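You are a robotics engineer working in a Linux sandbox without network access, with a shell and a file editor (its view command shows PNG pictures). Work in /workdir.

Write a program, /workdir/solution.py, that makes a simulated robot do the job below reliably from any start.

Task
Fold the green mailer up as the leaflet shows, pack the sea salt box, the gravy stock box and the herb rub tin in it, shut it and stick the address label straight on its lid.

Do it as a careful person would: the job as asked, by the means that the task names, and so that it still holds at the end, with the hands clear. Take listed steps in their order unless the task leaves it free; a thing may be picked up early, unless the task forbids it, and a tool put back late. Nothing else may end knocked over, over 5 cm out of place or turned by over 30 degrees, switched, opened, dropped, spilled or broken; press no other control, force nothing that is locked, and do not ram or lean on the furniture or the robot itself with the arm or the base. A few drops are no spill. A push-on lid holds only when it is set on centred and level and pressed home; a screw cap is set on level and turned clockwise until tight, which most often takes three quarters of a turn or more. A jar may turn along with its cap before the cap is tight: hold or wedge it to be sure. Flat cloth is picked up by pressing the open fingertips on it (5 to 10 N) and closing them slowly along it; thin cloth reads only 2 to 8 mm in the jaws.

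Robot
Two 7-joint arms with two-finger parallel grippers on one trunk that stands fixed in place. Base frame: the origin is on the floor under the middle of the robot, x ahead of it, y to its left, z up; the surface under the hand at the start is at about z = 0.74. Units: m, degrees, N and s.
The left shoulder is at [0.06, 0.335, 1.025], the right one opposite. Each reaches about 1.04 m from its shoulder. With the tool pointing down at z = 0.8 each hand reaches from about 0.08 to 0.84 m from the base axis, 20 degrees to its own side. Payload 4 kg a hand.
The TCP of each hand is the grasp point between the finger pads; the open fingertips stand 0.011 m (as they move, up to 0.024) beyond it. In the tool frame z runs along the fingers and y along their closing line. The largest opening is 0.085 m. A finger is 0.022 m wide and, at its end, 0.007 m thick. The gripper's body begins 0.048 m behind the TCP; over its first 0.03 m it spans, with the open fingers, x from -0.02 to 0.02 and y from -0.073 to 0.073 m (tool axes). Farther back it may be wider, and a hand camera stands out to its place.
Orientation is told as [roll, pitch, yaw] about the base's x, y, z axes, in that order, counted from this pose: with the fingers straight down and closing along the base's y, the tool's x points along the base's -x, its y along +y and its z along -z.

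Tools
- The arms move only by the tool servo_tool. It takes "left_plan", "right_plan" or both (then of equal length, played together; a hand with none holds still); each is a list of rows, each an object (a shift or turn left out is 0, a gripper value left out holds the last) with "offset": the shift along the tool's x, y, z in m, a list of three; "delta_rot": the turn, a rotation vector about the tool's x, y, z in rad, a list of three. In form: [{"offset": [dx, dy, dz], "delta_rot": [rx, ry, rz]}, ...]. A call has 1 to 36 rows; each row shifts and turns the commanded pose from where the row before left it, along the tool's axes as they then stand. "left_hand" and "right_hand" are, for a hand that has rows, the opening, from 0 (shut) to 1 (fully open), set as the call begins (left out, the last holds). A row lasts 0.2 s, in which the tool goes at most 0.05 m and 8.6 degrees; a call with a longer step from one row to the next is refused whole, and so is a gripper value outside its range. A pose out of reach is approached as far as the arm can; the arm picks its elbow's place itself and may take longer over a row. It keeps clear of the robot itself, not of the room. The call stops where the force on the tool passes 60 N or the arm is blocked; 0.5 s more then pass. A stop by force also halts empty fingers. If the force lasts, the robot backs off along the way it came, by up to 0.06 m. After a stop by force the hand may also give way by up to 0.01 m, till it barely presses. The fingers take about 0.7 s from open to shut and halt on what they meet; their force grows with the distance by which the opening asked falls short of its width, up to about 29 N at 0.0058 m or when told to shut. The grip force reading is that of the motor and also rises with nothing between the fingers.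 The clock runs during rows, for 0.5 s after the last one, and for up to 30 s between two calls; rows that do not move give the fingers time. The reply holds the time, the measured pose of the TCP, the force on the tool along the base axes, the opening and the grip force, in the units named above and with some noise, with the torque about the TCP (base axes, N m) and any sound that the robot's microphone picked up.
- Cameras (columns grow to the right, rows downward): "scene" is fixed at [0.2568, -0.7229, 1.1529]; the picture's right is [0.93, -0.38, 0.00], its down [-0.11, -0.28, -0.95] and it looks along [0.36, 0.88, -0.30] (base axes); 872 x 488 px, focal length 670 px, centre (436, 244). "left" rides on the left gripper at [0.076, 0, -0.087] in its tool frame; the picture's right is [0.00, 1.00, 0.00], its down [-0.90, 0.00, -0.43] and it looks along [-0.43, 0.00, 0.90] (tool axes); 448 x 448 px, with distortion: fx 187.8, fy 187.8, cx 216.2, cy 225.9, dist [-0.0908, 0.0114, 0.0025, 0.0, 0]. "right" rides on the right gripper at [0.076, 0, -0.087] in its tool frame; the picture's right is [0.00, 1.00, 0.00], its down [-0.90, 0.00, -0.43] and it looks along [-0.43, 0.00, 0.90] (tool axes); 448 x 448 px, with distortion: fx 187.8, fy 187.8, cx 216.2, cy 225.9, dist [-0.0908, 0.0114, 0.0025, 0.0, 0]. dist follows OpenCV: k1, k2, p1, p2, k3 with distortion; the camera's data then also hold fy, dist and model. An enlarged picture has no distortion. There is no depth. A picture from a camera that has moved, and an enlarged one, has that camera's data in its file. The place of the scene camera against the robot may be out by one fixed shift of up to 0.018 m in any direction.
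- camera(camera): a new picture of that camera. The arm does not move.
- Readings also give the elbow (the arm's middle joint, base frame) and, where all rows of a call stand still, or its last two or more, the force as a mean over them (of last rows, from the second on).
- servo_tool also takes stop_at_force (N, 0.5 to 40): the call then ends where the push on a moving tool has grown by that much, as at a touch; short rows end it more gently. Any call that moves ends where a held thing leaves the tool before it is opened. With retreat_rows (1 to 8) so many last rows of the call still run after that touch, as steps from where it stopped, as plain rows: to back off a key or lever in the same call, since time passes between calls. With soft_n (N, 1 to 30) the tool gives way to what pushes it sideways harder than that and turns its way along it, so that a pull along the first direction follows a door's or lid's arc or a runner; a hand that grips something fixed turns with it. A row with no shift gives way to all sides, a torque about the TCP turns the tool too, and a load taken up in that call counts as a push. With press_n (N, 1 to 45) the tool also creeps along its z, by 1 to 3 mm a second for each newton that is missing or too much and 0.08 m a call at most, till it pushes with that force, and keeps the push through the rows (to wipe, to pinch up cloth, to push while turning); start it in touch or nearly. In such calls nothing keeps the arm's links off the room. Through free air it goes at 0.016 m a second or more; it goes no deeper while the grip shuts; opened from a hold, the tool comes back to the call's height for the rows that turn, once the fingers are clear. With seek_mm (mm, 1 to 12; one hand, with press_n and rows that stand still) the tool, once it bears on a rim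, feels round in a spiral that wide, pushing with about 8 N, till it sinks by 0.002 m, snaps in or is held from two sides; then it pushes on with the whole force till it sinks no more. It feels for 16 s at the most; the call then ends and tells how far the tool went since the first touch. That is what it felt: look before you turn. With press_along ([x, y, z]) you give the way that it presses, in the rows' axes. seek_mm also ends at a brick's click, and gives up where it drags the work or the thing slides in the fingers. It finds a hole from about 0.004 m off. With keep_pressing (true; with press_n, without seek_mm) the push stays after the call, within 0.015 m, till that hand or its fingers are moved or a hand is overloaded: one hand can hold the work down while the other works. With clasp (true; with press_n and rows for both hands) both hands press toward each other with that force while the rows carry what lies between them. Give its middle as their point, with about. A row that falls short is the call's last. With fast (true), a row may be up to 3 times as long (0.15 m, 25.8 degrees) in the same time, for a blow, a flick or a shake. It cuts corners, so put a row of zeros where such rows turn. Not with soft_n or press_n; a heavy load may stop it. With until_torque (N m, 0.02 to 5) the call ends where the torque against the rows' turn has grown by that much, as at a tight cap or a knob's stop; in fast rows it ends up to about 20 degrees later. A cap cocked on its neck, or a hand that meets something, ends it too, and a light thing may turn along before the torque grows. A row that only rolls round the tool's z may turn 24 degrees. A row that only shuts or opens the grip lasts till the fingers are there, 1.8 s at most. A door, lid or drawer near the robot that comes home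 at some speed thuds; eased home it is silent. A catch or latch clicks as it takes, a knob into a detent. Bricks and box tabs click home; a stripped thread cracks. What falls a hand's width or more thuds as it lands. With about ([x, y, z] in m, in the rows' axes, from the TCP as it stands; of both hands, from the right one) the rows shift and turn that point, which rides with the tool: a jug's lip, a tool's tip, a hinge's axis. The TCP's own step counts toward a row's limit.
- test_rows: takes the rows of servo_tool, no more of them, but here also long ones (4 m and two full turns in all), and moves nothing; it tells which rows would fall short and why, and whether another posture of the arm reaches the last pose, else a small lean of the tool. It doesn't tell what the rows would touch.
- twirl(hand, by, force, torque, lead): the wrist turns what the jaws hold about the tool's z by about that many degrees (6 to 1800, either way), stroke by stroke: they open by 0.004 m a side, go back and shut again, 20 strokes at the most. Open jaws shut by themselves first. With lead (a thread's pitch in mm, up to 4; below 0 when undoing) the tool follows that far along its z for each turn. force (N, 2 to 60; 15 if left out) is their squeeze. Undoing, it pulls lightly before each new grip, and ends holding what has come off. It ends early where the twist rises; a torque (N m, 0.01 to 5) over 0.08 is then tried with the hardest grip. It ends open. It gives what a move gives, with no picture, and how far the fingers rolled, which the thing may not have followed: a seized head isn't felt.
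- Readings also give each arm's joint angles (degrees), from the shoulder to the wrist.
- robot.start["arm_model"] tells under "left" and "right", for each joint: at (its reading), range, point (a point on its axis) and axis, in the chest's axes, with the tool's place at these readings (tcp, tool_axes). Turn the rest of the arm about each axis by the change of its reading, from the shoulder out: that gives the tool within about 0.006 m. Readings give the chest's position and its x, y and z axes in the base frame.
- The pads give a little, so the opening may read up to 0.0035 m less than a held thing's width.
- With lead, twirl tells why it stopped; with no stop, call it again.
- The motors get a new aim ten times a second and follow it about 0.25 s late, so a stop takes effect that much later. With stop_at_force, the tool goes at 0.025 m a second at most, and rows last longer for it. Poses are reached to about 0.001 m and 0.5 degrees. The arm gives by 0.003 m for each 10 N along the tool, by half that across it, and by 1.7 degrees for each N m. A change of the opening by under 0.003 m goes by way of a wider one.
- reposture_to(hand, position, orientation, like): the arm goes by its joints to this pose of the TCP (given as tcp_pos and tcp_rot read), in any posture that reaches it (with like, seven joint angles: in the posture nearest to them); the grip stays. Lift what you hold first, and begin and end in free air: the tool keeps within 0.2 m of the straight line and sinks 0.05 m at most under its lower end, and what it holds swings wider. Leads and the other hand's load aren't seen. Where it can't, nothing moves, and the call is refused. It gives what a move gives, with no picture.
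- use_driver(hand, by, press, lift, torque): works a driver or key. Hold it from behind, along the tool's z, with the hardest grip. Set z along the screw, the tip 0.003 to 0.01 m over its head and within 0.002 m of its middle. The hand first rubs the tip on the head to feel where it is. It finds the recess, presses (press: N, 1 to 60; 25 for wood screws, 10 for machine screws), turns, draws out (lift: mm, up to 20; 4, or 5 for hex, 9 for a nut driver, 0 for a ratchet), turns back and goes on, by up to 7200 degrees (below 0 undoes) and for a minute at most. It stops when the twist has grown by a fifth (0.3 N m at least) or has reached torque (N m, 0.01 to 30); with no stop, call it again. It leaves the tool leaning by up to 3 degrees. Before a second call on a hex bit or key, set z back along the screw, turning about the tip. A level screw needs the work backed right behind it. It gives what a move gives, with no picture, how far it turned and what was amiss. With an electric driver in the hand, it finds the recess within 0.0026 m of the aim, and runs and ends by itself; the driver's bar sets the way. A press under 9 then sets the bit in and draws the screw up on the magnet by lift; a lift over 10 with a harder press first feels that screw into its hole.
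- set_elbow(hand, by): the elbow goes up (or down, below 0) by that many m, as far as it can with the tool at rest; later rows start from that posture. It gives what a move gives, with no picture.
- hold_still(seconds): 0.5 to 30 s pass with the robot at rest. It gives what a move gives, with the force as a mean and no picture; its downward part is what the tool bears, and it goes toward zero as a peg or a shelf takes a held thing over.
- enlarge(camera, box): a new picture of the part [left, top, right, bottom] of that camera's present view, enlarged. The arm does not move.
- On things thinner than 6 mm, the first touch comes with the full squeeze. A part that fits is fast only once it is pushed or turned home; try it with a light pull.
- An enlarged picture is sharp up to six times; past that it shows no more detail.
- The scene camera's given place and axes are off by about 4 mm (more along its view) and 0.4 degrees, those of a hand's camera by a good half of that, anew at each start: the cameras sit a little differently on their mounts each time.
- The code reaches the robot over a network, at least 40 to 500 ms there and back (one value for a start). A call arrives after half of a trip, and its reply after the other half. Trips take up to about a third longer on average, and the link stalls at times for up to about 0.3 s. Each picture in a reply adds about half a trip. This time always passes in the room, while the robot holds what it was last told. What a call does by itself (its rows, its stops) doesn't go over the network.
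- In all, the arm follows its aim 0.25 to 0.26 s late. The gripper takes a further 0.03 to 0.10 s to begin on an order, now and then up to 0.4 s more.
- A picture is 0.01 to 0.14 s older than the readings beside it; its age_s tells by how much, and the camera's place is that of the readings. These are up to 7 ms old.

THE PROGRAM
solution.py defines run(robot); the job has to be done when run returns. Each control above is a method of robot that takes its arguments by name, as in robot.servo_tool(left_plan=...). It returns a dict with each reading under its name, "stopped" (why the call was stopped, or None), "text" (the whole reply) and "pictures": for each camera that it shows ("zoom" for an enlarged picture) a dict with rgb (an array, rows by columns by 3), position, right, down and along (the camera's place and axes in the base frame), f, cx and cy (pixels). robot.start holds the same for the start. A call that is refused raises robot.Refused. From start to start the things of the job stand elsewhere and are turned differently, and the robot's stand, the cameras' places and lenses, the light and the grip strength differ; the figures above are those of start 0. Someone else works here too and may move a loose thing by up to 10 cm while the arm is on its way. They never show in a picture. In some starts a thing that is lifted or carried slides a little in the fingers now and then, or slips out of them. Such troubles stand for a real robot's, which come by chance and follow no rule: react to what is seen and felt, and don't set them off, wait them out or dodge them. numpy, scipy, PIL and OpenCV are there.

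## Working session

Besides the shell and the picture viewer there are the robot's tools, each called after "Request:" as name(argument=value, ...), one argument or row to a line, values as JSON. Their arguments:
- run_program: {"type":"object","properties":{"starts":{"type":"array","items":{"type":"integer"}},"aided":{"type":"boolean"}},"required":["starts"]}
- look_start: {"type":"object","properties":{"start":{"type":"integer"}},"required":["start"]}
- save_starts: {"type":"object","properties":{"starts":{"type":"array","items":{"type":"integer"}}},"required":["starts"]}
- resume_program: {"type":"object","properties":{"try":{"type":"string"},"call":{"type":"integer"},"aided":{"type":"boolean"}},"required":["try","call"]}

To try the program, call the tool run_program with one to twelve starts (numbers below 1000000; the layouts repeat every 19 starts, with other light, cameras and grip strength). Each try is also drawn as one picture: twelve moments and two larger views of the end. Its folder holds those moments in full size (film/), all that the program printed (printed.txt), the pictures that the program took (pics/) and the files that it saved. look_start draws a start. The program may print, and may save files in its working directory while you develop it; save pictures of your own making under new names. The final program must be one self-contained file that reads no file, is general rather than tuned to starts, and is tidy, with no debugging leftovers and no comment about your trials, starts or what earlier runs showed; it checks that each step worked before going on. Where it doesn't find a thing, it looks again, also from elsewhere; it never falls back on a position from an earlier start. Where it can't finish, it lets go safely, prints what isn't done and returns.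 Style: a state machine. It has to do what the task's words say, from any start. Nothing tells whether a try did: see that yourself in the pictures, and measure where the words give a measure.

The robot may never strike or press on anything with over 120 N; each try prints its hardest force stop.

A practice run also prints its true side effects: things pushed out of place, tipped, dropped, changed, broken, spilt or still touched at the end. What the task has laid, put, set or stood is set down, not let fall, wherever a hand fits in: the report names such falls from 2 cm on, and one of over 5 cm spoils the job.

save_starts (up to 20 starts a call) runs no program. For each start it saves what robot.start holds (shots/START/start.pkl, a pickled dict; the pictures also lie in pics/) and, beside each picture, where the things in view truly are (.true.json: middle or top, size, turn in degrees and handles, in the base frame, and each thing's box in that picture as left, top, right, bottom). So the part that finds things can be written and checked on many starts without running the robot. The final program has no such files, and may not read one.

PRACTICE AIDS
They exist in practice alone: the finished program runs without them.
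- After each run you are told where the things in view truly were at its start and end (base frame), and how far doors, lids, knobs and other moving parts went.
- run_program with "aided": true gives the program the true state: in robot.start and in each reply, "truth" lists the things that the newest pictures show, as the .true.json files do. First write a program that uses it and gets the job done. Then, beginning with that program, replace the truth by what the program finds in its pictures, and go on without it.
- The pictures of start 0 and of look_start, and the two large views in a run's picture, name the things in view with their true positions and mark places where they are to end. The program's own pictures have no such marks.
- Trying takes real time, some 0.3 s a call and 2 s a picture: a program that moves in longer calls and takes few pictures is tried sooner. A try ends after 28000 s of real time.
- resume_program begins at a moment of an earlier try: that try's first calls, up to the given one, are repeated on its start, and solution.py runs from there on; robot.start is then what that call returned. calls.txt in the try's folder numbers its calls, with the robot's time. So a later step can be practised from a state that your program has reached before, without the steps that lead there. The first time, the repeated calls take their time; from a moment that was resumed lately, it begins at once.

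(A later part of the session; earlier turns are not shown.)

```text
truly, parts that move: green mailer front wall turns from 90 (shut) to 0 (open) degrees: -0 at the start, -0 to 150.7 on the way, 89.8 at the end; green mailer right front ear turns from 90 (shut) to 0 (open) degrees: -0 at the start, -33.5 to 167.1 on the way, 89.1 at the end; green mailer left inner wall turns from 90 (shut) to 0 (open) degrees: 0 at the start, 0 to 110 on the way, 98.2 at the end; green mailer right outer wall turns from 90 (shut) to 0 (open) degrees: -0 at the start, -0 to 1.1 on the way, 0.4 at the end; green mailer left wall top turns from 90 (shut) to 0 (open) degrees: 0 at the start, -0.5 to 100 on the way, 81.1 at the end; green mailer left front ear turns from 90 (shut) to 0 (open) degrees: -0 at the start, -33.5 to 170.6 on the way, 89.5 at the end; green mailer right wall top turns from 90 (shut) to 0 (open) degrees: 0 at the start, 0 to 0.3 on the way, 0.2 at the end; green mailer right inner wall turns from 90 (shut) to 0 (open) degrees: 0 at the start, 0 to 0.2 on the way, 0.1 at the end
Could not lock the left side: the left hand could not reach its aim.
While letting go: the right hand could not reach its aim.
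Could not lock the left side: the left hand could not reach its aim.
Not done: lock the left side; raise the right side; lock the right side; pack the sea salt box; pack the herb rub tin; pack the gravy stock box; fold the lid's flaps; shut the lid; bring the mailer within reach of the label; peel the label; lay the label on the lid; press the label down.

start 4: the program ran to its end; ended at 726 s after 439 calls; force stops 0; side effects: none; picture: runs/065_start4/film.png
truly, at the start (base frame, m): green mailer middle [0.52, 0.013, 0.741], turned -88.0 degrees; sea salt box middle [0.458, 0.334, 0.749], turned -66.0 degrees; green mailer inside top [0.524, 0.013, 0.743], turned -88.0 degrees; gravy stock box middle [0.584, 0.317, 0.748], turned -162.0 degrees; herb rub tin middle [0.677, 0.42, 0.749], turned -176.0 degrees; address label middle [0.627, -0.317, 0.815], turned -104.0 degrees; green mailer right wall top middle [0.527, -0.162, 0.741], turned to 0.0 degrees (shut 90.0, open 0.0); green mailer right outer wall middle [0.526, -0.122, 0.741], turned to -0.0 degrees (shut 90.0, open 0.0); green mailer right inner wall middle [0.529, -0.201, 0.741], turned to 0.0 degrees (shut 90.0, open 0.0); green mailer right front ear middle [0.431, -0.112, 0.741], turned to -0.0 degrees (shut 90.0, open 0.0); green mailer right back ear middle [0.619, -0.104, 0.741], turned to 0.0 degrees (shut 90.0, open 0.0); label feeder middle [0.663, -0.326, 0.777], turned -104.0 degrees; green mailer front wall middle [0.425, 0.009, 0.741], turned to -0.0 degrees (shut 90.0, open 0.0); green mailer back wall middle [0.616, 0.017, 0.741], turned to -0.0 degrees (shut 90.0, open 0.0); green mailer right lid wing middle [0.714, -0.093, 0.741], turned to 0.0 degrees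 (shut 90.0, open 0.0); green mailer left inner wall middle [0.511, 0.227, 0.741], turned to 0.0 degrees (shut 90.0, open 0.0)
truly, at the end (base frame, m): green mailer middle [0.445, 0.053, 0.741], turned -87.0 degrees; address label middle [0.448, 0.021, 0.814], turned -87.0 degrees; green mailer right wall top middle [0.449, -0.042, 0.815], turned to 88.1 degrees (shut 90.0, open 0.0); green mailer left wall top middle [0.44, 0.148, 0.815], turned to 87.3 degrees (shut 90.0, open 0.0); green mailer right lid wing middle [0.451, -0.035, 0.785], turned to 89.2 degrees (shut 90.0, open 0.0); green mailer right outer wall middle [0.45, -0.046, 0.778], turned to 89.6 degrees (shut 90.0, open 0.0); green mailer right inner wall middle [0.449, -0.039, 0.779], turned to 91.4 degrees (shut 90.0, open 0.0); green mailer left lid wing middle [0.442, 0.14, 0.785], turned to 89.2 degrees (shut 90.0, open 0.0); green mailer left outer wall middle [0.44, 0.151, 0.778], turned to 89.6 degrees (shut 90.0, open 0.0); green mailer left inner wall middle [0.441, 0.144, 0.779], turned to 92.1 degrees (shut 90.0, open 0.0); green mailer lid middle [0.445, 0.053, 0.812], turned to 91.3 degrees (shut 90.0, open 0.0); green mailer back wall middle [0.503, 0.055, 0.778], turned to 91.0 degrees (shut 90.0, open 0.0); green mailer front wall middle [0.386, 0.05, 0.778], turned to 89.2 degrees (shut 90.0, open 0.0); label feeder middle [0.663, -0.326, 0.777], turned -104.0 degrees
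truly, parts that move: green mailer right wall top turns from 90 (shut) to 0 (open) degrees: 0 at the start, 0 to 99.6 on the way, 88.1 at the end; green mailer right outer wall turns from 90 (shut) to 0 (open) degrees: -0 at the start, -0 to 90.5 on the way, 89.6 at the end; green mailer right inner wall turns from 90 (shut) to 0 (open) degrees: 0 at the start, 0 to 122.2 on the way, 91.4 at the end; green mailer right front ear turns from 90 (shut) to 0 (open) degrees: -0 at the start, -40 to 169.2 on the way, 89.5 at the end; green mailer right back ear turns from 90 (shut) to 0 (open) degrees: 0 at the start, -76.2 to 166.4 on the way, 89.5 at the end; green mailer front wall turns from 90 (shut) to 0 (open) degrees: -0 at the start, -0 to 152.5 on the way, 89.2 at the end; green mailer back wall turns from 90 (shut) to 0 (open) degrees: -0 at the start, -0 to 162.2 on the way, 91 at the end; green mailer right lid wing turns from 90 (shut) to 0 (open) degrees: 0 at the start, 0 to 169.1 on the way, 89.2 at the end
The mailer is folded, packed, shut and labelled.

start 6: the program ran to its end; ended at 471 s after 275 calls; force stops 0; side effects: none; picture: runs/065_start6/film.png
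truly, at the start (base frame, m): green mailer middle [0.518, 0.023, 0.741], turned -107.0 degrees; sea salt box middle [0.465, 0.297, 0.749], turned -60.0 degrees; green mailer inside top [0.522, 0.022, 0.743], turned -107.0 degrees; gravy stock box middle [0.795, 0.326, 0.748], turned 29.0 degrees; herb rub tin middle [0.724, 0.207, 0.749], turned -166.0 degrees; address label middle [0.479, -0.437, 0.815], turned -88.0 degrees; green mailer left inner wall middle [0.579, 0.228, 0.741], turned to 0.0 degrees (shut 90.0, open 0.0); green mailer left wall top middle [0.568, 0.191, 0.741], turned to 0.0 degrees (shut 90.0, open 0.0); green mailer right outer wall middle [0.479, -0.106, 0.741], turned to -0.0 degrees (shut 90.0, open 0.0); green mailer right wall top middle [0.468, -0.144, 0.741], turned to 0.0 degrees (shut 90.0, open 0.0); green mailer right front ear middle [0.393, -0.066, 0.741], turned to -0.0 degrees (shut 90.0, open 0.0); green mailer right inner wall middle [0.457, -0.182, 0.741], turned to 0.0 degrees (shut 90.0, open 0.0); green mailer left outer wall middle [0.557, 0.152, 0.741], turned to -0.0 degrees (shut 90.0, open 0.0); green mailer left front ear middle [0.462, 0.166, 0.741], turned to -0.0 degrees (shut 90.0, open 0.0); green mailer right back ear middle [0.573, -0.12, 0.741], turned to 0.0 degrees (shut 90.0, open 0.0); green mailer front wall middle [0.427, 0.05, 0.741], turned to -0.0 degrees (shut 90.0, open 0.0)
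truly, at the end (base frame, m): green mailer middle [0.456, -0.05, 0.741], turned -88.0 degrees; sea salt box middle [0.465, 0.297, 0.749], turned -60.0 degrees; gravy stock box middle [0.795, 0.326, 0.748], turned 29.0 degrees; herb rub tin middle [0.724, 0.207, 0.749], turned -166.0 degrees; address label middle [0.479, -0.437, 0.815], turned -88.0 degrees; green mailer right wall top middle [0.46, -0.193, 0.802], turned to 56.4 degrees (shut 90.0, open 0.0); label feeder middle [0.516, -0.436, 0.777], turned -88.0 degrees; green mailer left lid wing middle [0.516, 0.066, 0.872], turned to 1.1 degrees (shut 90.0, open 0.0); green mailer right lid wing middle [0.522, -0.162, 0.872], turned to -0.0 degrees (shut 90.0, open 0.0); green mailer right inner wall middle [0.459, -0.162, 0.825], turned to 38.3 degrees (shut 90.0, open 0.0); green mailer left wall top middle [0.453, 0.045, 0.815], turned to 80.9 degrees (shut 90.0, open 0.0); green mailer right outer wall middle [0.459, -0.171, 0.77], turned to 51.3 degrees (shut 90.0, open 0.0); green mailer left outer wall middle [0.453, 0.049, 0.778], turned to 89.7 degrees (shut 90.0, open 0.0); green mailer right front ear middle [0.426, -0.147, 0.777], turned to 86.9 degrees (shut 90.0, open 0.0); green mailer left inner wall middle [0.454, 0.042, 0.78], turned to 98.5 degrees (shut 90.0, open 0.0); green mailer right back ear middle [0.491, -0.145, 0.777], turned to 86.7 degrees (shut 90.0, open 0.0)
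truly, parts that move: green mailer left inner wall turns from 90 (shut) to 0 (open) degrees: 0 at the start, 0 to 109.7 on the way, 98.5 at the end; green mailer left wall top turns from 90 (shut) to 0 (open) degrees: 0 at the start, -0.6 to 99.9 on the way, 80.9 at the end; green mailer right outer wall turns from 90 (shut) to 0 (open) degrees: -0 at the start, -0 to 90.5 on the way, 51.3 at the end; green mailer right wall top turns from 90 (shut) to 0 (open) degrees: 0 at the start, 0 to 99.6 on the way, 56.4 at the end; green mailer right front ear turns from 90 (shut) to 0 (open) degrees: -0 at the start, -45.3 to 166.5 on the way, 86.9 at the end; green mailer right inner wall turns from 90 (shut) to 0 (open) degrees: 0 at the start, 0 to 75.1 on the way, 38.3 at the end; green mailer left outer wall turns from 90 (shut) to 0 (open) degrees: -0 at the start, -0.3 to 90.3 on the way, 89.7 at the end; green mailer left front ear turns from 90 (shut) to 0 (open) degrees: -0 at the start, -45.3 to 167.2 on the way, 89.5 at the end
Could not lock the left side: the inner wall did not roll in.
Could not lock the right side: the inner wall did not roll in.
Could not lock the right side: the inner wall did not roll in.
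Not done: lock the right side; pack the sea salt box; pack the herb rub tin; pack the gravy stock box; fold the lid's flaps; shut the lid; bring the mailer within reach of the label; peel the label; lay the label on the lid; press the label down.

start 7: the program ran to its end; ended at 78 s after 61 calls; force stops 0; side effects: none; picture: runs/065_start7/film.png
truly, at the start (base frame, m): green mailer middle [0.537, 0.071, 0.741], turned 154.0 degrees; sea salt box middle [0.46, 0.409, 0.749], turned 14.0 degrees; green mailer inside top [0.536, 0.067, 0.743], turned 154.0 degrees; gravy stock box middle [0.752, 0.367, 0.748], turned 18.0 degrees; herb rub tin middle [0.598, 0.28, 0.749], turned -122.0 degrees; address label middle [0.526, -0.335, 0.815], turned -71.0 degrees; green mailer lid middle [0.454, -0.1, 0.741], turned to -0.0 degrees (shut 90.0, open 0.0); green mailer tuck flap middle [0.415, -0.181, 0.741], turned to -0.0 degrees (shut 90.0, open 0.0); green mailer back wall middle [0.495, -0.015, 0.741], turned to -0.0 degrees (shut 90.0, open 0.0); green mailer right lid wing middle [0.352, -0.049, 0.741], turned to 0.0 degrees (shut 90.0, open 0.0); green mailer left lid wing middle [0.557, -0.15, 0.741], turned to 0.0 degrees (shut 90.0, open 0.0); green mailer right front ear middle [0.47, 0.209, 0.741], turned to -0.0 degrees (shut 90.0, open 0.0); green mailer right back ear middle [0.387, 0.039, 0.741], turned to 0.0 degrees (shut 90.0, open 0.0); green mailer left back ear middle [0.605, -0.067, 0.741], turned to 0.0 degrees (shut 90.0, open 0.0); label feeder middle [0.561, -0.323, 0.777], turned -71.0 degrees; green mailer front wall middle [0.579, 0.156, 0.741], turned to 0.0 degrees (shut 90.0, open 0.0)
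truly, at the end (base frame, m): green mailer middle [0.514, 0.097, 0.742], turned -172.0 degrees; sea salt box middle [0.46, 0.409, 0.749], turned 14.0 degrees; green mailer inside top [0.515, 0.093, 0.743], turned -172.0 degrees; gravy stock box middle [0.752, 0.367, 0.748], turned 18.0 degrees; herb rub tin middle [0.594, 0.327, 0.749], turned -91.0 degrees; address label middle [0.526, -0.335, 0.815], turned -71.0 degrees; green mailer left outer wall middle [0.648, 0.115, 0.742], turned to 0.0 degrees (shut 90.0, open 0.0); green mailer left wall top middle [0.688, 0.121, 0.742], turned to 0.0 degrees (shut 90.0, open 0.0); green mailer left front ear middle [0.622, 0.207, 0.742], turned to 0.0 degrees (shut 90.0, open 0.0); green mailer left inner wall middle [0.726, 0.126, 0.742], turned to 0.0 degrees (shut 90.0, open 0.0); green mailer left back ear middle [0.647, 0.02, 0.741], turned to -0.0 degrees (shut 90.0, open 0.0); green mailer front wall middle [0.501, 0.191, 0.742], turned to 0.0 degrees (shut 90.0, open 0.0); green mailer back wall middle [0.527, 0.002, 0.742], turned to -0.0 degrees (shut 90.0, open 0.0); green mailer left lid wing middle [0.653, -0.075, 0.742], turned to 0.0 degrees (shut 90.0, open 0.0); green mailer lid middle [0.54, -0.091, 0.742], turned to 0.0 degrees (shut 90.0, open 0.0); green mailer right outer wall middle [0.381, 0.078, 0.742], turned to 0.0 degrees (shut 90.0, open 0.0)
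truly, parts that move: green mailer lid turns from 90 (shut) to 0 (open) degrees: -0 at the start, -0 to -0 on the way, 0 at the end; green mailer tuck flap turns from 90 (shut) to 0 (open) degrees: -0 at the start, -0 to -0 on the way, -0 at the end; green mailer back wall turns from 90 (shut) to 0 (open) degrees: -0 at the start, -0 to -0 on the way, -0 at the end; green mailer right lid wing turns from 90 (shut) to 0 (open) degrees: 0 at the start, 0 to 0 on the way, 0 at the end; green mailer left lid wing turns from 90 (shut) to 0 (open) degrees: 0 at the start, 0 to 0 on the way, 0 at the end; green mailer right front ear turns from 90 (shut) to 0 (open) degrees: -0 at the start, -0 to -0 on the way, 0 at the end; green mailer right back ear turns from 90 (shut) to 0 (open) degrees: 0 at the start, 0 to 0 on the way, 0 at the end; green mailer left back ear turns from 90 (shut) to 0 (open) degrees: 0 at the start, 0 to 0.4 on the way, -0 at the end
Could not slide the blank to the table's edge: the left hand could not reach its aim.
While letting go: the left hand could not reach its aim.
Could not slide the blank to the table's edge: the left hand could not reach its aim.
While letting go: the left hand could not reach its aim.
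Not done: slide the blank to the table's edge; crease the back wall; crease the front wall; stand the front wall up; stand the back wall up; fold the right ears in; fold the left ears in; raise the left side; lock the left side; raise the right side; lock the right side; pack the sea salt box; pack the herb rub tin; pack the gravy stock box; fold the lid's flaps; shut the lid; bring the mailer within reach of the label; peel the label; lay the label on the lid; press the label down.

start 8: the program ran to its end; ended at 826 s after 510 calls; force stops 0; side effects: none; picture: runs/065_start8/film.png
truly, at the start (base frame, m): green mailer middle [0.543, 0.122, 0.741], turned -84.0 degrees; sea salt box middle [0.47, 0.452, 0.749], turned -162.0 degrees; green mailer inside top [0.547, 0.122, 0.743], turned -84.0 degrees; gravy stock box middle [0.641, 0.392, 0.748], turned 119.0 degrees; herb rub tin middle [0.748, 0.399, 0.749], turned 120.0 degrees; address label middle [0.745, -0.177, 0.815], turned -54.0 degrees; green mailer right front ear middle [0.461, -0.008, 0.741], turned to -0.0 degrees (shut 90.0, open 0.0); green mailer right wall top middle [0.56, -0.052, 0.741], turned to 0.0 degrees (shut 90.0, open 0.0); green mailer right outer wall middle [0.556, -0.013, 0.741], turned to -0.0 degrees (shut 90.0, open 0.0); green mailer right inner wall middle [0.563, -0.091, 0.741], turned to 0.0 degrees (shut 90.0, open 0.0); green mailer left inner wall middle [0.522, 0.335, 0.741], turned to 0.0 degrees (shut 90.0, open 0.0); green mailer front wall middle [0.448, 0.113, 0.741], turned to 0.0 degrees (shut 90.0, open 0.0); green mailer right back ear middle [0.648, 0.01, 0.741], turned to 0.0 degrees (shut 90.0, open 0.0); green mailer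 left wall top middle [0.526, 0.296, 0.741], turned to 0.0 degrees (shut 90.0, open 0.0); green mailer left outer wall middle [0.53, 0.256, 0.741], turned to -0.0 degrees (shut 90.0, open 0.0); green mailer back wall middle [0.638, 0.131, 0.741], turned to -0.0 degrees (shut 90.0, open 0.0)
truly, at the end (base frame, m): green mailer middle [0.524, 0.163, 0.741], turned -90.0 degrees; address label middle [0.526, 0.134, 0.814], turned -91.0 degrees; green mailer left wall top middle [0.524, 0.258, 0.815], turned to 82.6 degrees (shut 90.0, open 0.0); green mailer lid middle [0.526, 0.163, 0.812], turned to 92.8 degrees (shut 90.0, open 0.0); green mailer left lid wing middle [0.527, 0.249, 0.785], turned to 91.6 degrees (shut 90.0, open 0.0); green mailer left front ear middle [0.488, 0.258, 0.779], turned to 89.5 degrees (shut 90.0, open 0.0); green mailer left inner wall middle [0.524, 0.254, 0.779], turned to 96.7 degrees (shut 90.0, open 0.0); green mailer left outer wall middle [0.524, 0.261, 0.778], turned to 89.7 degrees (shut 90.0, open 0.0); green mailer left back ear middle [0.557, 0.258, 0.777], turned to 89.5 degrees (shut 90.0, open 0.0); green mailer tuck flap middle [0.469, 0.163, 0.777], turned to 86.6 degrees (shut 90.0, open 0.0); green mailer front wall middle [0.462, 0.163, 0.778], turned to 84.3 degrees (shut 90.0, open 0.0); green mailer back wall middle [0.584, 0.163, 0.778], turned to 89.5 degrees (shut 90.0, open 0.0); green mailer right wall top middle [0.525, 0.068, 0.815], turned to 89.9 degrees (shut 90.0, open 0.0); green mailer right lid wing middle [0.528, 0.076, 0.785], turned to 89.2 degrees (shut 90.0, open 0.0); green mailer right inner wall middle [0.525, 0.072, 0.779], turned to 89.5 degrees (shut 90.0, open 0.0); green mailer right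 front ear middle [0.489, 0.068, 0.779], turned to 89.5 degrees (shut 90.0, open 0.0)
truly, parts that move: green mailer right front ear turns from 90 (shut) to 0 (open) degrees: -0 at the start, -43.3 to 169.1 on the way, 89.5 at the end; green mailer right wall top turns from 90 (shut) to 0 (open) degrees: 0 at the start, 0 to 99.6 on the way, 89.9 at the end; green mailer right outer wall turns from 90 (shut) to 0 (open) degrees: -0 at the start, -0 to 90.4 on the way, 89.6 at the end; green mailer right inner wall turns from 90 (shut) to 0 (open) degrees: 0 at the start, 0 to 120.9 on the way, 89.5 at the end; green mailer left inner wall turns from 90 (shut) to 0 (open) degrees: 0 at the start, 0 to 99.7 on the way, 96.7 at the end; green mailer front wall turns from 90 (shut) to 0 (open) degrees: 0 at the start, -0.1 to 153.5 on the way, 84.3 at the end; green mailer right back ear turns from 90 (shut) to 0 (open) degrees: 0 at the start, -74.6 to 167.8 on the way, 89.5 at the end; green mailer left wall top turns from 90 (shut) to 0 (open) degrees: 0 at the start, -0.5 to 100 on the way, 82.6 at the end
Could not crease the back wall: the card's edge could not be caught.
The mailer is folded, packed, shut and labelled.

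start 10: the program ran to its end; ended at 742 s after 410 calls; force stops 0; side effects: none; picture: runs/065_start10/film.png
truly, at the start (base frame, m): green mailer middle [0.435, 0.092, 0.741], turned -123.0 degrees; sea salt box middle [0.599, 0.389, 0.749], turned 16.0 degrees; green mailer inside top [0.439, 0.09, 0.743], turned -123.0 degrees; gravy stock box middle [0.679, 0.233, 0.748], turned -37.0 degrees; herb rub tin middle [0.44, 0.379, 0.749], turned 61.0 degrees; address label middle [0.499, -0.379, 0.815], turned -67.0 degrees; green mailer right back ear middle [0.447, -0.061, 0.741], turned to 0.0 degrees (shut 90.0, open 0.0); green mailer right lid wing middle [0.53, -0.107, 0.741], turned to 0.0 degrees (shut 90.0, open 0.0); green mailer right outer wall middle [0.361, -0.02, 0.741], turned to -0.0 degrees (shut 90.0, open 0.0); green mailer right wall top middle [0.339, -0.054, 0.741], turned to 0.0 degrees (shut 90.0, open 0.0); green mailer right inner wall middle [0.317, -0.086, 0.741], turned to 0.0 degrees (shut 90.0, open 0.0); green mailer back wall middle [0.515, 0.04, 0.741], turned to -0.0 degrees (shut 90.0, open 0.0); green mailer left front ear middle [0.424, 0.246, 0.741], turned to -0.0 degrees (shut 90.0, open 0.0); green mailer lid middle [0.593, -0.012, 0.741], turned to -0.0 degrees (shut 90.0, open 0.0); green mailer left wall top middle [0.532, 0.238, 0.741], turned to 0.0 degrees (shut 90.0, open 0.0); green mailer left inner wall middle [0.553, 0.271, 0.741], turned to 0.0 degrees (shut 90.0, open 0.0)
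truly, at the end (base frame, m): green mailer middle [0.435, 0.046, 0.741], turned -90.0 degrees; address label middle [0.499, -0.379, 0.815], turned -67.0 degrees; green mailer right wall top middle [0.436, -0.049, 0.815], turned to 86.5 degrees (shut 90.0, open 0.0); green mailer right outer wall middle [0.436, -0.052, 0.778], turned to 89.6 degrees (shut 90.0, open 0.0); green mailer right inner wall middle [0.436, -0.045, 0.779], turned to 92.9 degrees (shut 90.0, open 0.0); label feeder middle [0.533, -0.364, 0.777], turned -67.0 degrees; green mailer lid middle [0.436, 0.046, 0.812], turned to 91.2 degrees (shut 90.0, open 0.0); green mailer back wall middle [0.494, 0.046, 0.778], turned to 91.0 degrees (shut 90.0, open 0.0); green mailer tuck flap middle [0.379, 0.046, 0.777], turned to 88.4 degrees (shut 90.0, open 0.0); green mailer front wall middle [0.376, 0.046, 0.778], turned to 89.3 degrees (shut 90.0, open 0.0); green mailer left wall top middle [0.435, 0.141, 0.815], turned to 82.1 degrees (shut 90.0, open 0.0); green mailer left inner wall middle [0.435, 0.137, 0.779], turned to 97.3 degrees (shut 90.0, open 0.0); green mailer left outer wall middle [0.435, 0.145, 0.778], turned to 89.7 degrees (shut 90.0, open 0.0)
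truly, parts that move: green mailer right back ear turns from 90 (shut) to 0 (open) degrees: 0 at the start, -67.5 to 166.9 on the way, 89.5 at the end; green mailer right lid wing turns from 90 (shut) to 0 (open) degrees: 0 at the start, 0 to 170.9 on the way, 89.2 at the end; green mailer right outer wall turns from 90 (shut) to 0 (open) degrees: -0 at the start, -0 to 90.3 on the way, 89.6 at the end; green mailer right wall top turns from 90 (shut) to 0 (open) degrees: 0 at the start, 0 to 99.9 on the way, 86.5 at the end; green mailer right inner wall turns from 90 (shut) to 0 (open) degrees: 0 at the start, 0 to 108.9 on the way, 92.9 at the end; green mailer back wall turns from 90 (shut) to 0 (open) degrees: -0 at the start, -0 to 160.6 on the way, 91 at the end; green mailer left front ear turns from 90 (shut) to 0 (open) degrees: -0 at the start, -48.5 to 171.9 on the way, 89.5 at the end; green mailer lid turns from 90 (shut) to 0 (open) degrees: -0 at the start, -18.1 to 91.3 on the way, 91.2 at the end
Could not peel the label: the right hand could not reach its aim.
While letting go: the right hand could not reach its aim.
Could not peel the label: the right hand could not reach its aim.
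While letting go: the right hand could not reach its aim.
Not done: peel the label; lay the label on the lid; press the label down.

start 11: the program ran to its end; ended at 760 s after 440 calls; force stops 0; side effects: none; picture: runs/065_start11/film.png
truly, at the start (base frame, m): green mailer middle [0.465, -0.044, 0.741], turned -71.0 degrees; sea salt box middle [0.469, 0.341, 0.749], turned 151.0 degrees; green mailer inside top [0.469, -0.043, 0.743], turned -71.0 degrees; gravy stock box middle [0.677, 0.326, 0.748], turned 53.0 degrees; herb rub tin middle [0.627, 0.22, 0.749], turned -37.0 degrees; address label middle [0.649, -0.319, 0.815], turned -121.0 degrees; green mailer left inner wall middle [0.396, 0.159, 0.741], turned to 0.0 degrees (shut 90.0, open 0.0); green mailer left wall top middle [0.409, 0.121, 0.741], turned to 0.0 degrees (shut 90.0, open 0.0); green mailer left back ear middle [0.515, 0.101, 0.741], turned to 0.0 degrees (shut 90.0, open 0.0); green mailer left lid wing middle [0.608, 0.125, 0.741], turned to 0.0 degrees (shut 90.0, open 0.0); green mailer left outer wall middle [0.422, 0.084, 0.741], turned to -0.0 degrees (shut 90.0, open 0.0); green mailer right wall top middle [0.521, -0.21, 0.741], turned to 0.0 degrees (shut 90.0, open 0.0); green mailer right outer wall middle [0.509, -0.172, 0.741], turned to -0.0 degrees (shut 90.0, open 0.0); green mailer right inner wall middle [0.534, -0.247, 0.741], turned to 0.0 degrees (shut 90.0, open 0.0); green mailer right front ear middle [0.415, -0.189, 0.741], turned to -0.0 degrees (shut 90.0, open 0.0); green mailer right back ear middle [0.593, -0.129, 0.741], turned to 0.0 degrees (shut 90.0, open 0.0)
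truly, at the end (base frame, m): green mailer middle [0.438, -0.001, 0.741], turned -88.0 degrees; address label middle [0.441, -0.026, 0.814], turned -92.0 degrees; green mailer right wall top middle [0.441, -0.096, 0.815], turned to 82.8 degrees (shut 90.0, open 0.0); green mailer right lid wing middle [0.442, -0.088, 0.785], turned to 89.2 degrees (shut 90.0, open 0.0); green mailer right outer wall middle [0.441, -0.1, 0.778], turned to 89.7 degrees (shut 90.0, open 0.0); green mailer right inner wall middle [0.44, -0.092, 0.779], turned to 96.6 degrees (shut 90.0, open 0.0); green mailer lid middle [0.438, -0.001, 0.812], turned to 91.3 degrees (shut 90.0, open 0.0); green mailer left wall top middle [0.435, 0.094, 0.815], turned to 80.4 degrees (shut 90.0, open 0.0); green mailer back wall middle [0.496, 0.001, 0.778], turned to 91.0 degrees (shut 90.0, open 0.0); green mailer left lid wing middle [0.437, 0.086, 0.785], turned to 89.2 degrees (shut 90.0, open 0.0); green mailer left outer wall middle [0.435, 0.097, 0.778], turned to 89.7 degrees (shut 90.0, open 0.0); green mailer left inner wall middle [0.435, 0.09, 0.78], turned to 99.0 degrees (shut 90.0, open 0.0); green mailer front wall middle [0.378, -0.003, 0.778], turned to 89.2 degrees (shut 90.0, open 0.0); label feeder middle [0.681, -0.337, 0.777], turned -121.0 degrees
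truly, parts that move: green mailer left inner wall turns from 90 (shut) to 0 (open) degrees: 0 at the start, 0 to 110.5 on the way, 99 at the end; green mailer left wall top turns from 90 (shut) to 0 (open) degrees: 0 at the start, -0.6 to 99.9 on the way, 80.4 at the end; green mailer left back ear turns from 90 (shut) to 0 (open) degrees: 0 at the start, -76.5 to 164.2 on the way, 89.5 at the end; green mailer left lid wing turns from 90 (shut) to 0 (open) degrees: 0 at the start, -7.8 to 171.3 on the way, 89.2 at the end; green mailer left outer wall turns from 90 (shut) to 0 (open) degrees: -0 at the start, -0.1 to 90.3 on the way, 89.7 at the end; green mailer right wall top turns from 90 (shut) to 0 (open) degrees: 0 at the start, 0 to 99.6 on the way, 82.8 at the end; green mailer right outer wall turns from 90 (shut) to 0 (open) degrees: -0 at the start, -0 to 90.5 on the way, 89.7 at the end; green mailer right inner wall turns from 90 (shut) to 0 (open) degrees: 0 at the start, 0 to 113.1 on the way, 96.6 at the end
The mailer is folded, packed, shut and labelled.

start 17: the program ran to its end; ended at 770 s after 452 calls; force stops 0; side effects: none; picture: runs/065_start17/film.png
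truly, at the start (base frame, m): green mailer middle [0.431, -0.027, 0.741], turned -106.0 degrees; sea salt box middle [0.462, 0.327, 0.749], turned 31.0 degrees; green mailer inside top [0.435, -0.028, 0.743], turned -106.0 degrees; gravy stock box middle [0.622, 0.177, 0.748], turned 160.0 degrees; herb rub tin middle [0.685, 0.289, 0.749], turned -159.0 degrees; address label middle [0.591, -0.462, 0.815], turned -80.0 degrees; green mailer right back ear middle [0.489, -0.17, 0.741], turned to 0.0 degrees (shut 90.0, open 0.0); green mailer right lid wing middle [0.582, -0.189, 0.741], turned to 0.0 degrees (shut 90.0, open 0.0); green mailer right outer wall middle [0.394, -0.157, 0.741], turned to -0.0 degrees (shut 90.0, open 0.0); green mailer right wall top middle [0.383, -0.195, 0.741], turned to 0.0 degrees (shut 90.0, open 0.0); green mailer right inner wall middle [0.373, -0.233, 0.741], turned to 0.0 degrees (shut 90.0, open 0.0); green mailer back wall middle [0.523, -0.053, 0.741], turned to -0.0 degrees (shut 90.0, open 0.0); green mailer lid middle [0.614, -0.079, 0.741], turned to -0.0 degrees (shut 90.0, open 0.0); green mailer left inner wall middle [0.49, 0.179, 0.741], turned to 0.0 degrees (shut 90.0, open 0.0); green mailer left wall top middle [0.479, 0.141, 0.741], turned to 0.0 degrees (shut 90.0, open 0.0); green mailer tuck flap middle [0.7, -0.104, 0.741], turned to -0.0 degrees (shut 90.0, open 0.0)
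truly, at the end (base frame, m): green mailer middle [0.531, -0.012, 0.741], turned -89.0 degrees; gravy stock box middle [0.533, -0.009, 0.769], turned -178.0 degrees; address label middle [0.534, -0.04, 0.814], turned -91.0 degrees; green mailer right wall top middle [0.532, -0.107, 0.815], turned to 87.8 degrees (shut 90.0, open 0.0); green mailer right lid wing middle [0.534, -0.099, 0.785], turned to 89.2 degrees (shut 90.0, open 0.0); green mailer lid middle [0.531, -0.012, 0.812], turned to 91.3 degrees (shut 90.0, open 0.0); green mailer right outer wall middle [0.532, -0.11, 0.778], turned to 89.6 degrees (shut 90.0, open 0.0); green mailer right inner wall middle [0.532, -0.103, 0.779], turned to 91.7 degrees (shut 90.0, open 0.0); green mailer right back ear middle [0.564, -0.107, 0.776], turned to 89.5 degrees (shut 90.0, open 0.0); green mailer left wall top middle [0.529, 0.083, 0.815], turned to 82.3 degrees (shut 90.0, open 0.0); green mailer front wall middle [0.471, -0.013, 0.778], turned to 89.2 degrees (shut 90.0, open 0.0); green mailer tuck flap middle [0.474, -0.013, 0.777], turned to 88.4 degrees (shut 90.0, open 0.0); green mailer back wall middle [0.589, -0.011, 0.778], turned to 91.0 degrees (shut 90.0, open 0.0); green mailer left outer wall middle [0.529, 0.087, 0.778], turned to 89.7 degrees (shut 90.0, open 0.0); green mailer left lid wing middle [0.531, 0.075, 0.785], turned to 89.5 degrees (shut 90.0, open 0.0); green mailer left inner wall middle [0.529, 0.079, 0.779], turned to 97.1 degrees (shut 90.0, open 0.0)
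truly, parts that move: green mailer right back ear turns from 90 (shut) to 0 (open) degrees: 0 at the start, -67.7 to 165.8 on the way, 89.5 at the end; green mailer right lid wing turns from 90 (shut) to 0 (open) degrees: 0 at the start, 0 to 171.2 on the way, 89.2 at the end; green mailer right outer wall turns from 90 (shut) to 0 (open) degrees: -0 at the start, -0 to 90.4 on the way, 89.6 at the end; green mailer right wall top turns from 90 (shut) to 0 (open) degrees: 0 at the start, 0 to 97.8 on the way, 87.8 at the end; green mailer right inner wall turns from 90 (shut) to 0 (open) degrees: 0 at the start, 0 to 110.4 on the way, 91.7 at the end; green mailer back wall turns from 90 (shut) to 0 (open) degrees: -0 at the start, -0 to 160.7 on the way, 91 at the end; green mailer lid turns from 90 (shut) to 0 (open) degrees: -0 at the start, -18.7 to 91.3 on the way, 91.3 at the end; green mailer left inner wall turns from 90 (shut) to 0 (open) degrees: 0 at the start, 0 to 110.5 on the way, 97.1 at the end
Could not pack the sea salt box: the left hand could not reach its aim.
The mailer is folded, packed, shut and labelled.

start 9: the program ran to its end; ended at 886 s after 467 calls; force stops 0; side effects: none; picture: runs/065_start9/film.png
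truly, at the start (base frame, m): green mailer middle [0.529, 0.019, 0.741], turned -128.0 degrees; sea salt box middle [0.426, 0.298, 0.749], turned 66.0 degrees; green mailer inside top [0.532, 0.016, 0.743], turned -128.0 degrees; gravy stock box middle [0.422, 0.401, 0.748], turned -75.0 degrees; herb rub tin middle [0.574, 0.435, 0.749], turned -144.0 degrees; address label middle [0.471, -0.339, 0.815], turned -102.0 degrees; green mailer right front ear middle [0.379, -0.018, 0.741], turned to -0.0 degrees (shut 90.0, open 0.0); green mailer right outer wall middle [0.445, -0.087, 0.741], turned to -0.0 degrees (shut 90.0, open 0.0); green mailer right wall top middle [0.42, -0.118, 0.741], turned to 0.0 degrees (shut 90.0, open 0.0); green mailer right inner wall middle [0.396, -0.149, 0.741], turned to 0.0 degrees (shut 90.0, open 0.0); green mailer front wall middle [0.454, 0.078, 0.741], turned to 0.0 degrees (shut 90.0, open 0.0); green mailer left front ear middle [0.53, 0.173, 0.741], turned to -0.0 degrees (shut 90.0, open 0.0); green mailer right back ear middle [0.527, -0.135, 0.741], turned to 0.0 degrees (shut 90.0, open 0.0); green mailer left wall top middle [0.637, 0.156, 0.741], turned to 0.0 degrees (shut 90.0, open 0.0); green mailer back wall middle [0.604, -0.04, 0.741], turned to -0.0 degrees (shut 90.0, open 0.0); green mailer left outer wall middle [0.612, 0.125, 0.741], turned to -0.0 degrees (shut 90.0, open 0.0)
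truly, at the end (base frame, m): green mailer middle [0.438, 0.032, 0.741], turned -88.0 degrees; sea salt box middle [0.441, 0.087, 0.752], turned -180.0 degrees; gravy stock box middle [0.441, 0.033, 0.751], turned 2.0 degrees; address label middle [0.441, 0.001, 0.814], turned -87.0 degrees; green mailer right wall top middle [0.442, -0.064, 0.815], turned to 83.9 degrees (shut 90.0, open 0.0); green mailer left wall top middle [0.435, 0.127, 0.815], turned to 79.8 degrees (shut 90.0, open 0.0); green mailer right lid wing middle [0.443, -0.056, 0.785], turned to 89.2 degrees (shut 90.0, open 0.0); green mailer right outer wall middle [0.442, -0.067, 0.778], turned to 89.7 degrees (shut 90.0, open 0.0); green mailer right inner wall middle [0.442, -0.06, 0.779], turned to 95.5 degrees (shut 90.0, open 0.0); green mailer lid middle [0.439, 0.032, 0.812], turned to 91.3 degrees (shut 90.0, open 0.0); green mailer left back ear middle [0.467, 0.128, 0.776], turned to 89.5 degrees (shut 90.0, open 0.0); green mailer left lid wing middle [0.437, 0.119, 0.785], turned to 89.2 degrees (shut 90.0, open 0.0); green mailer left outer wall middle [0.435, 0.13, 0.778], turned to 89.7 degrees (shut 90.0, open 0.0); green mailer left inner wall middle [0.435, 0.123, 0.78], turned to 99.6 degrees (shut 90.0, open 0.0); green mailer back wall middle [0.497, 0.034, 0.778], turned to 91.0 degrees (shut 90.0, open 0.0); label feeder middle [0.508, -0.346, 0.777], turned -102.0 degrees
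truly, parts that move: green mailer right front ear turns from 90 (shut) to 0 (open) degrees: -0 at the start, -48 to 170 on the way, 89.5 at the end; green mailer right outer wall turns from 90 (shut) to 0 (open) degrees: -0 at the start, -0 to 90.5 on the way, 89.7 at the end; green mailer right wall top turns from 90 (shut) to 0 (open) degrees: 0 at the start, 0 to 99.7 on the way, 83.9 at the end; green mailer right inner wall turns from 90 (shut) to 0 (open) degrees: 0 at the start, 0 to 122.3 on the way, 95.5 at the end; green mailer front wall turns from 90 (shut) to 0 (open) degrees: 0 at the start, 0 to 154.7 on the way, 89.2 at the end; green mailer left front ear turns from 90 (shut) to 0 (open) degrees: -0 at the start, -48 to 171.1 on the way, 89.5 at the end; green mailer right back ear turns from 90 (shut) to 0 (open) degrees: 0 at the start, -65.4 to 164.8 on the way, 89.5 at the end; green mailer left wall top turns from 90 (shut) to 0 (open) degrees: 0 at the start, -0.5 to 99.9 on the way, 79.8 at the end
Could not fold the lid's flaps: it found no way there; nothing moved.
The mailer is folded, packed, shut and labelled.

start 18: the program ran to its end; ended at 716 s after 435 calls; force stops 0; side effects: none; picture: runs/065_start18/film.png
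truly, at the start (base frame, m): green mailer middle [0.43, 0.027, 0.741], turned -79.0 degrees; sea salt box middle [0.586, 0.306, 0.749], turned 106.0 degrees; green mailer inside top [0.434, 0.028, 0.743], turned -79.0 degrees; gravy stock box middle [0.355, 0.345, 0.748], turned -8.0 degrees; herb rub tin middle [0.443, 0.452, 0.749], turned 105.0 degrees; address label middle [0.554, -0.369, 0.815], turned -98.0 degrees; green mailer left lid wing middle [0.595, 0.174, 0.741], turned to 0.0 degrees (shut 90.0, open 0.0); green mailer left back ear middle [0.5, 0.164, 0.741], turned to 0.0 degrees (shut 90.0, open 0.0); green mailer left inner wall middle [0.39, 0.238, 0.741], turned to 0.0 degrees (shut 90.0, open 0.0); green mailer left wall top middle [0.398, 0.199, 0.741], turned to 0.0 degrees (shut 90.0, open 0.0); green mailer right outer wall middle [0.455, -0.106, 0.741], turned to -0.0 degrees (shut 90.0, open 0.0); green mailer right wall top middle [0.462, -0.145, 0.741], turned to 0.0 degrees (shut 90.0, open 0.0); green mailer left outer wall middle [0.405, 0.16, 0.741], turned to -0.0 degrees (shut 90.0, open 0.0); green mailer right front ear middle [0.36, -0.11, 0.741], turned to -0.0 degrees (shut 90.0, open 0.0); green mailer right inner wall middle [0.469, -0.183, 0.741], turned to 0.0 degrees (shut 90.0, open 0.0); green mailer right back ear middle [0.545, -0.075, 0.741], turned to 0.0 degrees (shut 90.0, open 0.0)
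truly, at the end (base frame, m): green mailer middle [0.416, -0.004, 0.741], turned -90.0 degrees; address label middle [0.417, -0.035, 0.814], turned -91.0 degrees; green mailer right wall top middle [0.416, -0.1, 0.814], turned to 91.9 degrees (shut 90.0, open 0.0); green mailer right lid wing middle [0.418, -0.092, 0.785], turned to 89.2 degrees (shut 90.0, open 0.0); green mailer right outer wall middle [0.416, -0.103, 0.778], turned to 89.6 degrees (shut 90.0, open 0.0); green mailer right inner wall middle [0.416, -0.096, 0.778], turned to 87.6 degrees (shut 90.0, open 0.0); green mailer lid middle [0.416, -0.004, 0.812], turned to 91.3 degrees (shut 90.0, open 0.0); green mailer left wall top middle [0.415, 0.091, 0.815], turned to 79.2 degrees (shut 90.0, open 0.0); green mailer back wall middle [0.474, -0.004, 0.778], turned to 91.0 degrees (shut 90.0, open 0.0); green mailer left outer wall middle [0.415, 0.094, 0.778], turned to 89.7 degrees (shut 90.0, open 0.0); green mailer left lid wing middle [0.417, 0.083, 0.785], turned to 89.2 degrees (shut 90.0, open 0.0); green mailer left inner wall middle [0.415, 0.087, 0.78], turned to 100.1 degrees (shut 90.0, open 0.0); green mailer front wall middle [0.356, -0.005, 0.778], turned to 89.2 degrees (shut 90.0, open 0.0); label feeder middle [0.591, -0.375, 0.777], turned -98.0 degrees
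truly, parts that move: green mailer left lid wing turns from 90 (shut) to 0 (open) degrees: 0 at the start, -7.2 to 171.7 on the way, 89.2 at the end; green mailer left back ear turns from 90 (shut) to 0 (open) degrees: 0 at the start, -68.2 to 153.5 on the way, 89.5 at the end; green mailer left inner wall turns from 90 (shut) to 0 (open) degrees: 0 at the start, 0 to 111 on the way, 100.1 at the end; green mailer left wall top turns from 90 (shut) to 0 (open) degrees: 0 at the start, -0.5 to 91.8 on the way, 79.2 at the end; green mailer right outer wall turns from 90 (shut) to 0 (open) degrees: -0 at the start, -0 to 90.3 on the way, 89.6 at the end; green mailer right wall top turns from 90 (shut) to 0 (open) degrees: 0 at the start, 0 to 99.6 on the way, 91.9 at the end; green mailer left outer wall turns from 90 (shut) to 0 (open) degrees: -0 at the start, -0.2 to 90.4 on the way, 89.7 at the end; green mailer right front ear turns from 90 (shut) to 0 (open) degrees: -0 at the start, -42.9 to 169.7 on the way, 89.5 at the end
The mailer is folded, packed, shut and labelled.
```

```bash
cd /workdir && cp -r src bak/src_065 && for d in runs/065_*; do echo "== $d"; grep -E 'TROUBLE|BAD|!' $d/log.txt | cut -c1-220 | head -12; done
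```

```text
== runs/065_start0
TROUBLE not all things are to be seen
  loc #115 s0.83 n1 e[0,-1],-0.5 moved[0,0] B93/? lbe-11/-38! rbe-37/-38
  loc #127 s0.72 n1 e[1,0],-0.5 moved[-1,0] F75/? B81/? lbe-22/-37! rfe86/89 rbe84/85
TROUBLE the label has moved
TROUBLE the label is not seen hanging from the hand
== runs/065_start10
  loc #169 s0.69 n1 e[-1,1],0.0 moved[1,0] lfe83/89 lo49/? lt41/52! li22/23
TROUBLE the right hand could not reach its aim
TROUBLE the right hand could not reach its aim
== runs/065_start11
  loc #113 s0.85 n1 e[0,0],0.1 moved[-1,0] B93/? lbe-22/-38! rbe-38/-38
  loc #125 s0.79 n1 e[0,0],-0.2 moved[0,1] F73/? B81/? lbe-25/-38! rfe84/87 rbe84/85
== runs/065_start17
TROUBLE the left hand could not reach its aim
== runs/065_start18
  loc #94 s0.69 n1 e[-1,1],-0.4 moved[1,0] B89/? lbe-4/-34! rbe-34/-34
  loc #106 s0.76 n1 e[0,-1],-0.2 moved[1,1] F76/? B80/? lbe-7/-34! rfe85/87 rbe83/84
  loc #150 s0.81 n1 e[0,-1],-0.6 moved[-1,0] lfe84/90 lo49/? lt53/39! li19/35!
  loc #156 s0.81 n1 e[0,0],0.4 moved[0,0] B90/89 lfe84/90 lt53/39! li19/35!
  loc #338 s0.69 n1 e[1,-1],-0.5 moved[-1,-1] L2/2 T58/57 lw86/88 rw88/87 rt81/92! ri98/87!
  loc #362 s0.74 n1 e[0,-3],0.3 moved[0,-3] B90/91 L94/91 T85/88 lw90/89 rw90/89 rt81/92! ri98/87!
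  loc #367 s0.60 n1 e[-1,0],0.0 moved[-3,0] rt81/92! ri98/87!
  loc #372 s0.68 n1 e[1,-2],-0.1 moved[0,1] T83/88 rt81/92! ri98/87!
  loc #381 s0.63 n1 e[-2,-1],0.1 moved[0,-1] rt81/92! ri98/88!
  loc #400 s0.70 n1 e[0,-2],-0.3 moved[-1,2] rt81/92! ri98/88!
  loc #435 s0.62 n1 e[-2,-1],0.1 moved[-2,0] rt81/92! ri98/88!
== runs/065_start2
TROUBLE the gravy stock box slipped out of the hand
== runs/065_start3
  loc #113 s0.68 n1 e[0,1],-0.1 moved[0,9] F93/? lfe-3/-15! rfe-16/?
  loc #126 s0.63 n1 e[0,0],-0.4 moved[1,-1] B95/? lfe-3/-14! lbe-1/-37! rbe-39/-37
  loc #138 s0.61 n1 e[1,0],-0.3 moved[0,0] F95/? B81/? lfe-1/-14! lbe2/-37! rfe85/89 rbe87/88
  loc #145 s0.56 n8 e[0,0],-0.5 moved[0,-1] F91/77! lfe-1/-14!
TROUBLE the left hand could not reach its aim
  loc #205 s0.60 n8 e[0,0],-0.1 moved[5,-1] lo92/? lt40/76! li57/?
TROUBLE the left hand could not reach its aim
  loc #235 s0.63 n1 e[0,1],0.1 moved[2,1] lo91/90 lt46/81! li65/98!
== runs/065_start4
== runs/065_start6
TROUBLE the inner wall did not roll in
  loc #172 s0.70 n1 e[1,1],0.1 moved[0,-1] lo51/90! lt77/77 li74/102!
  loc #179 s0.68 n1 e[0,0],0.1 moved[1,-1] lo57/90!
  loc #185 s0.71 n1 e[1,1],-0.0 moved[0,-1] li69/101!
TROUBLE the inner wall did not roll in
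  loc #243 s0.66 n1 e[1,1],0.6 moved[1,-2] ro50/50 rt18/55! ri76/38!
  loc #249 s0.69 n1 e[1,0],0.2 moved[1,-1] rt12/55! ri81/38!
  loc #255 s0.67 n1 e[1,1],-0.0 moved[1,-1] rt6/55! ri82/38!
TROUBLE the inner wall did not roll in
  loc #275 s0.68 n1 e[0,2],-0.4 moved[0,0] ro50/51 rt20/56! ri76/38!
== runs/065_start7
TROUBLE the left hand could not reach its aim
TROUBLE the left hand could not reach its aim
== runs/065_start8
TROUBLE the card's edge could not be caught
  loc #105 s0.77 n1 e[1,-1],-0.5 moved[0,-1] B35/36 L2/0 T0/0 rw-10/1!
== runs/065_start9
TROUBLE it found no way there; nothing moved
```

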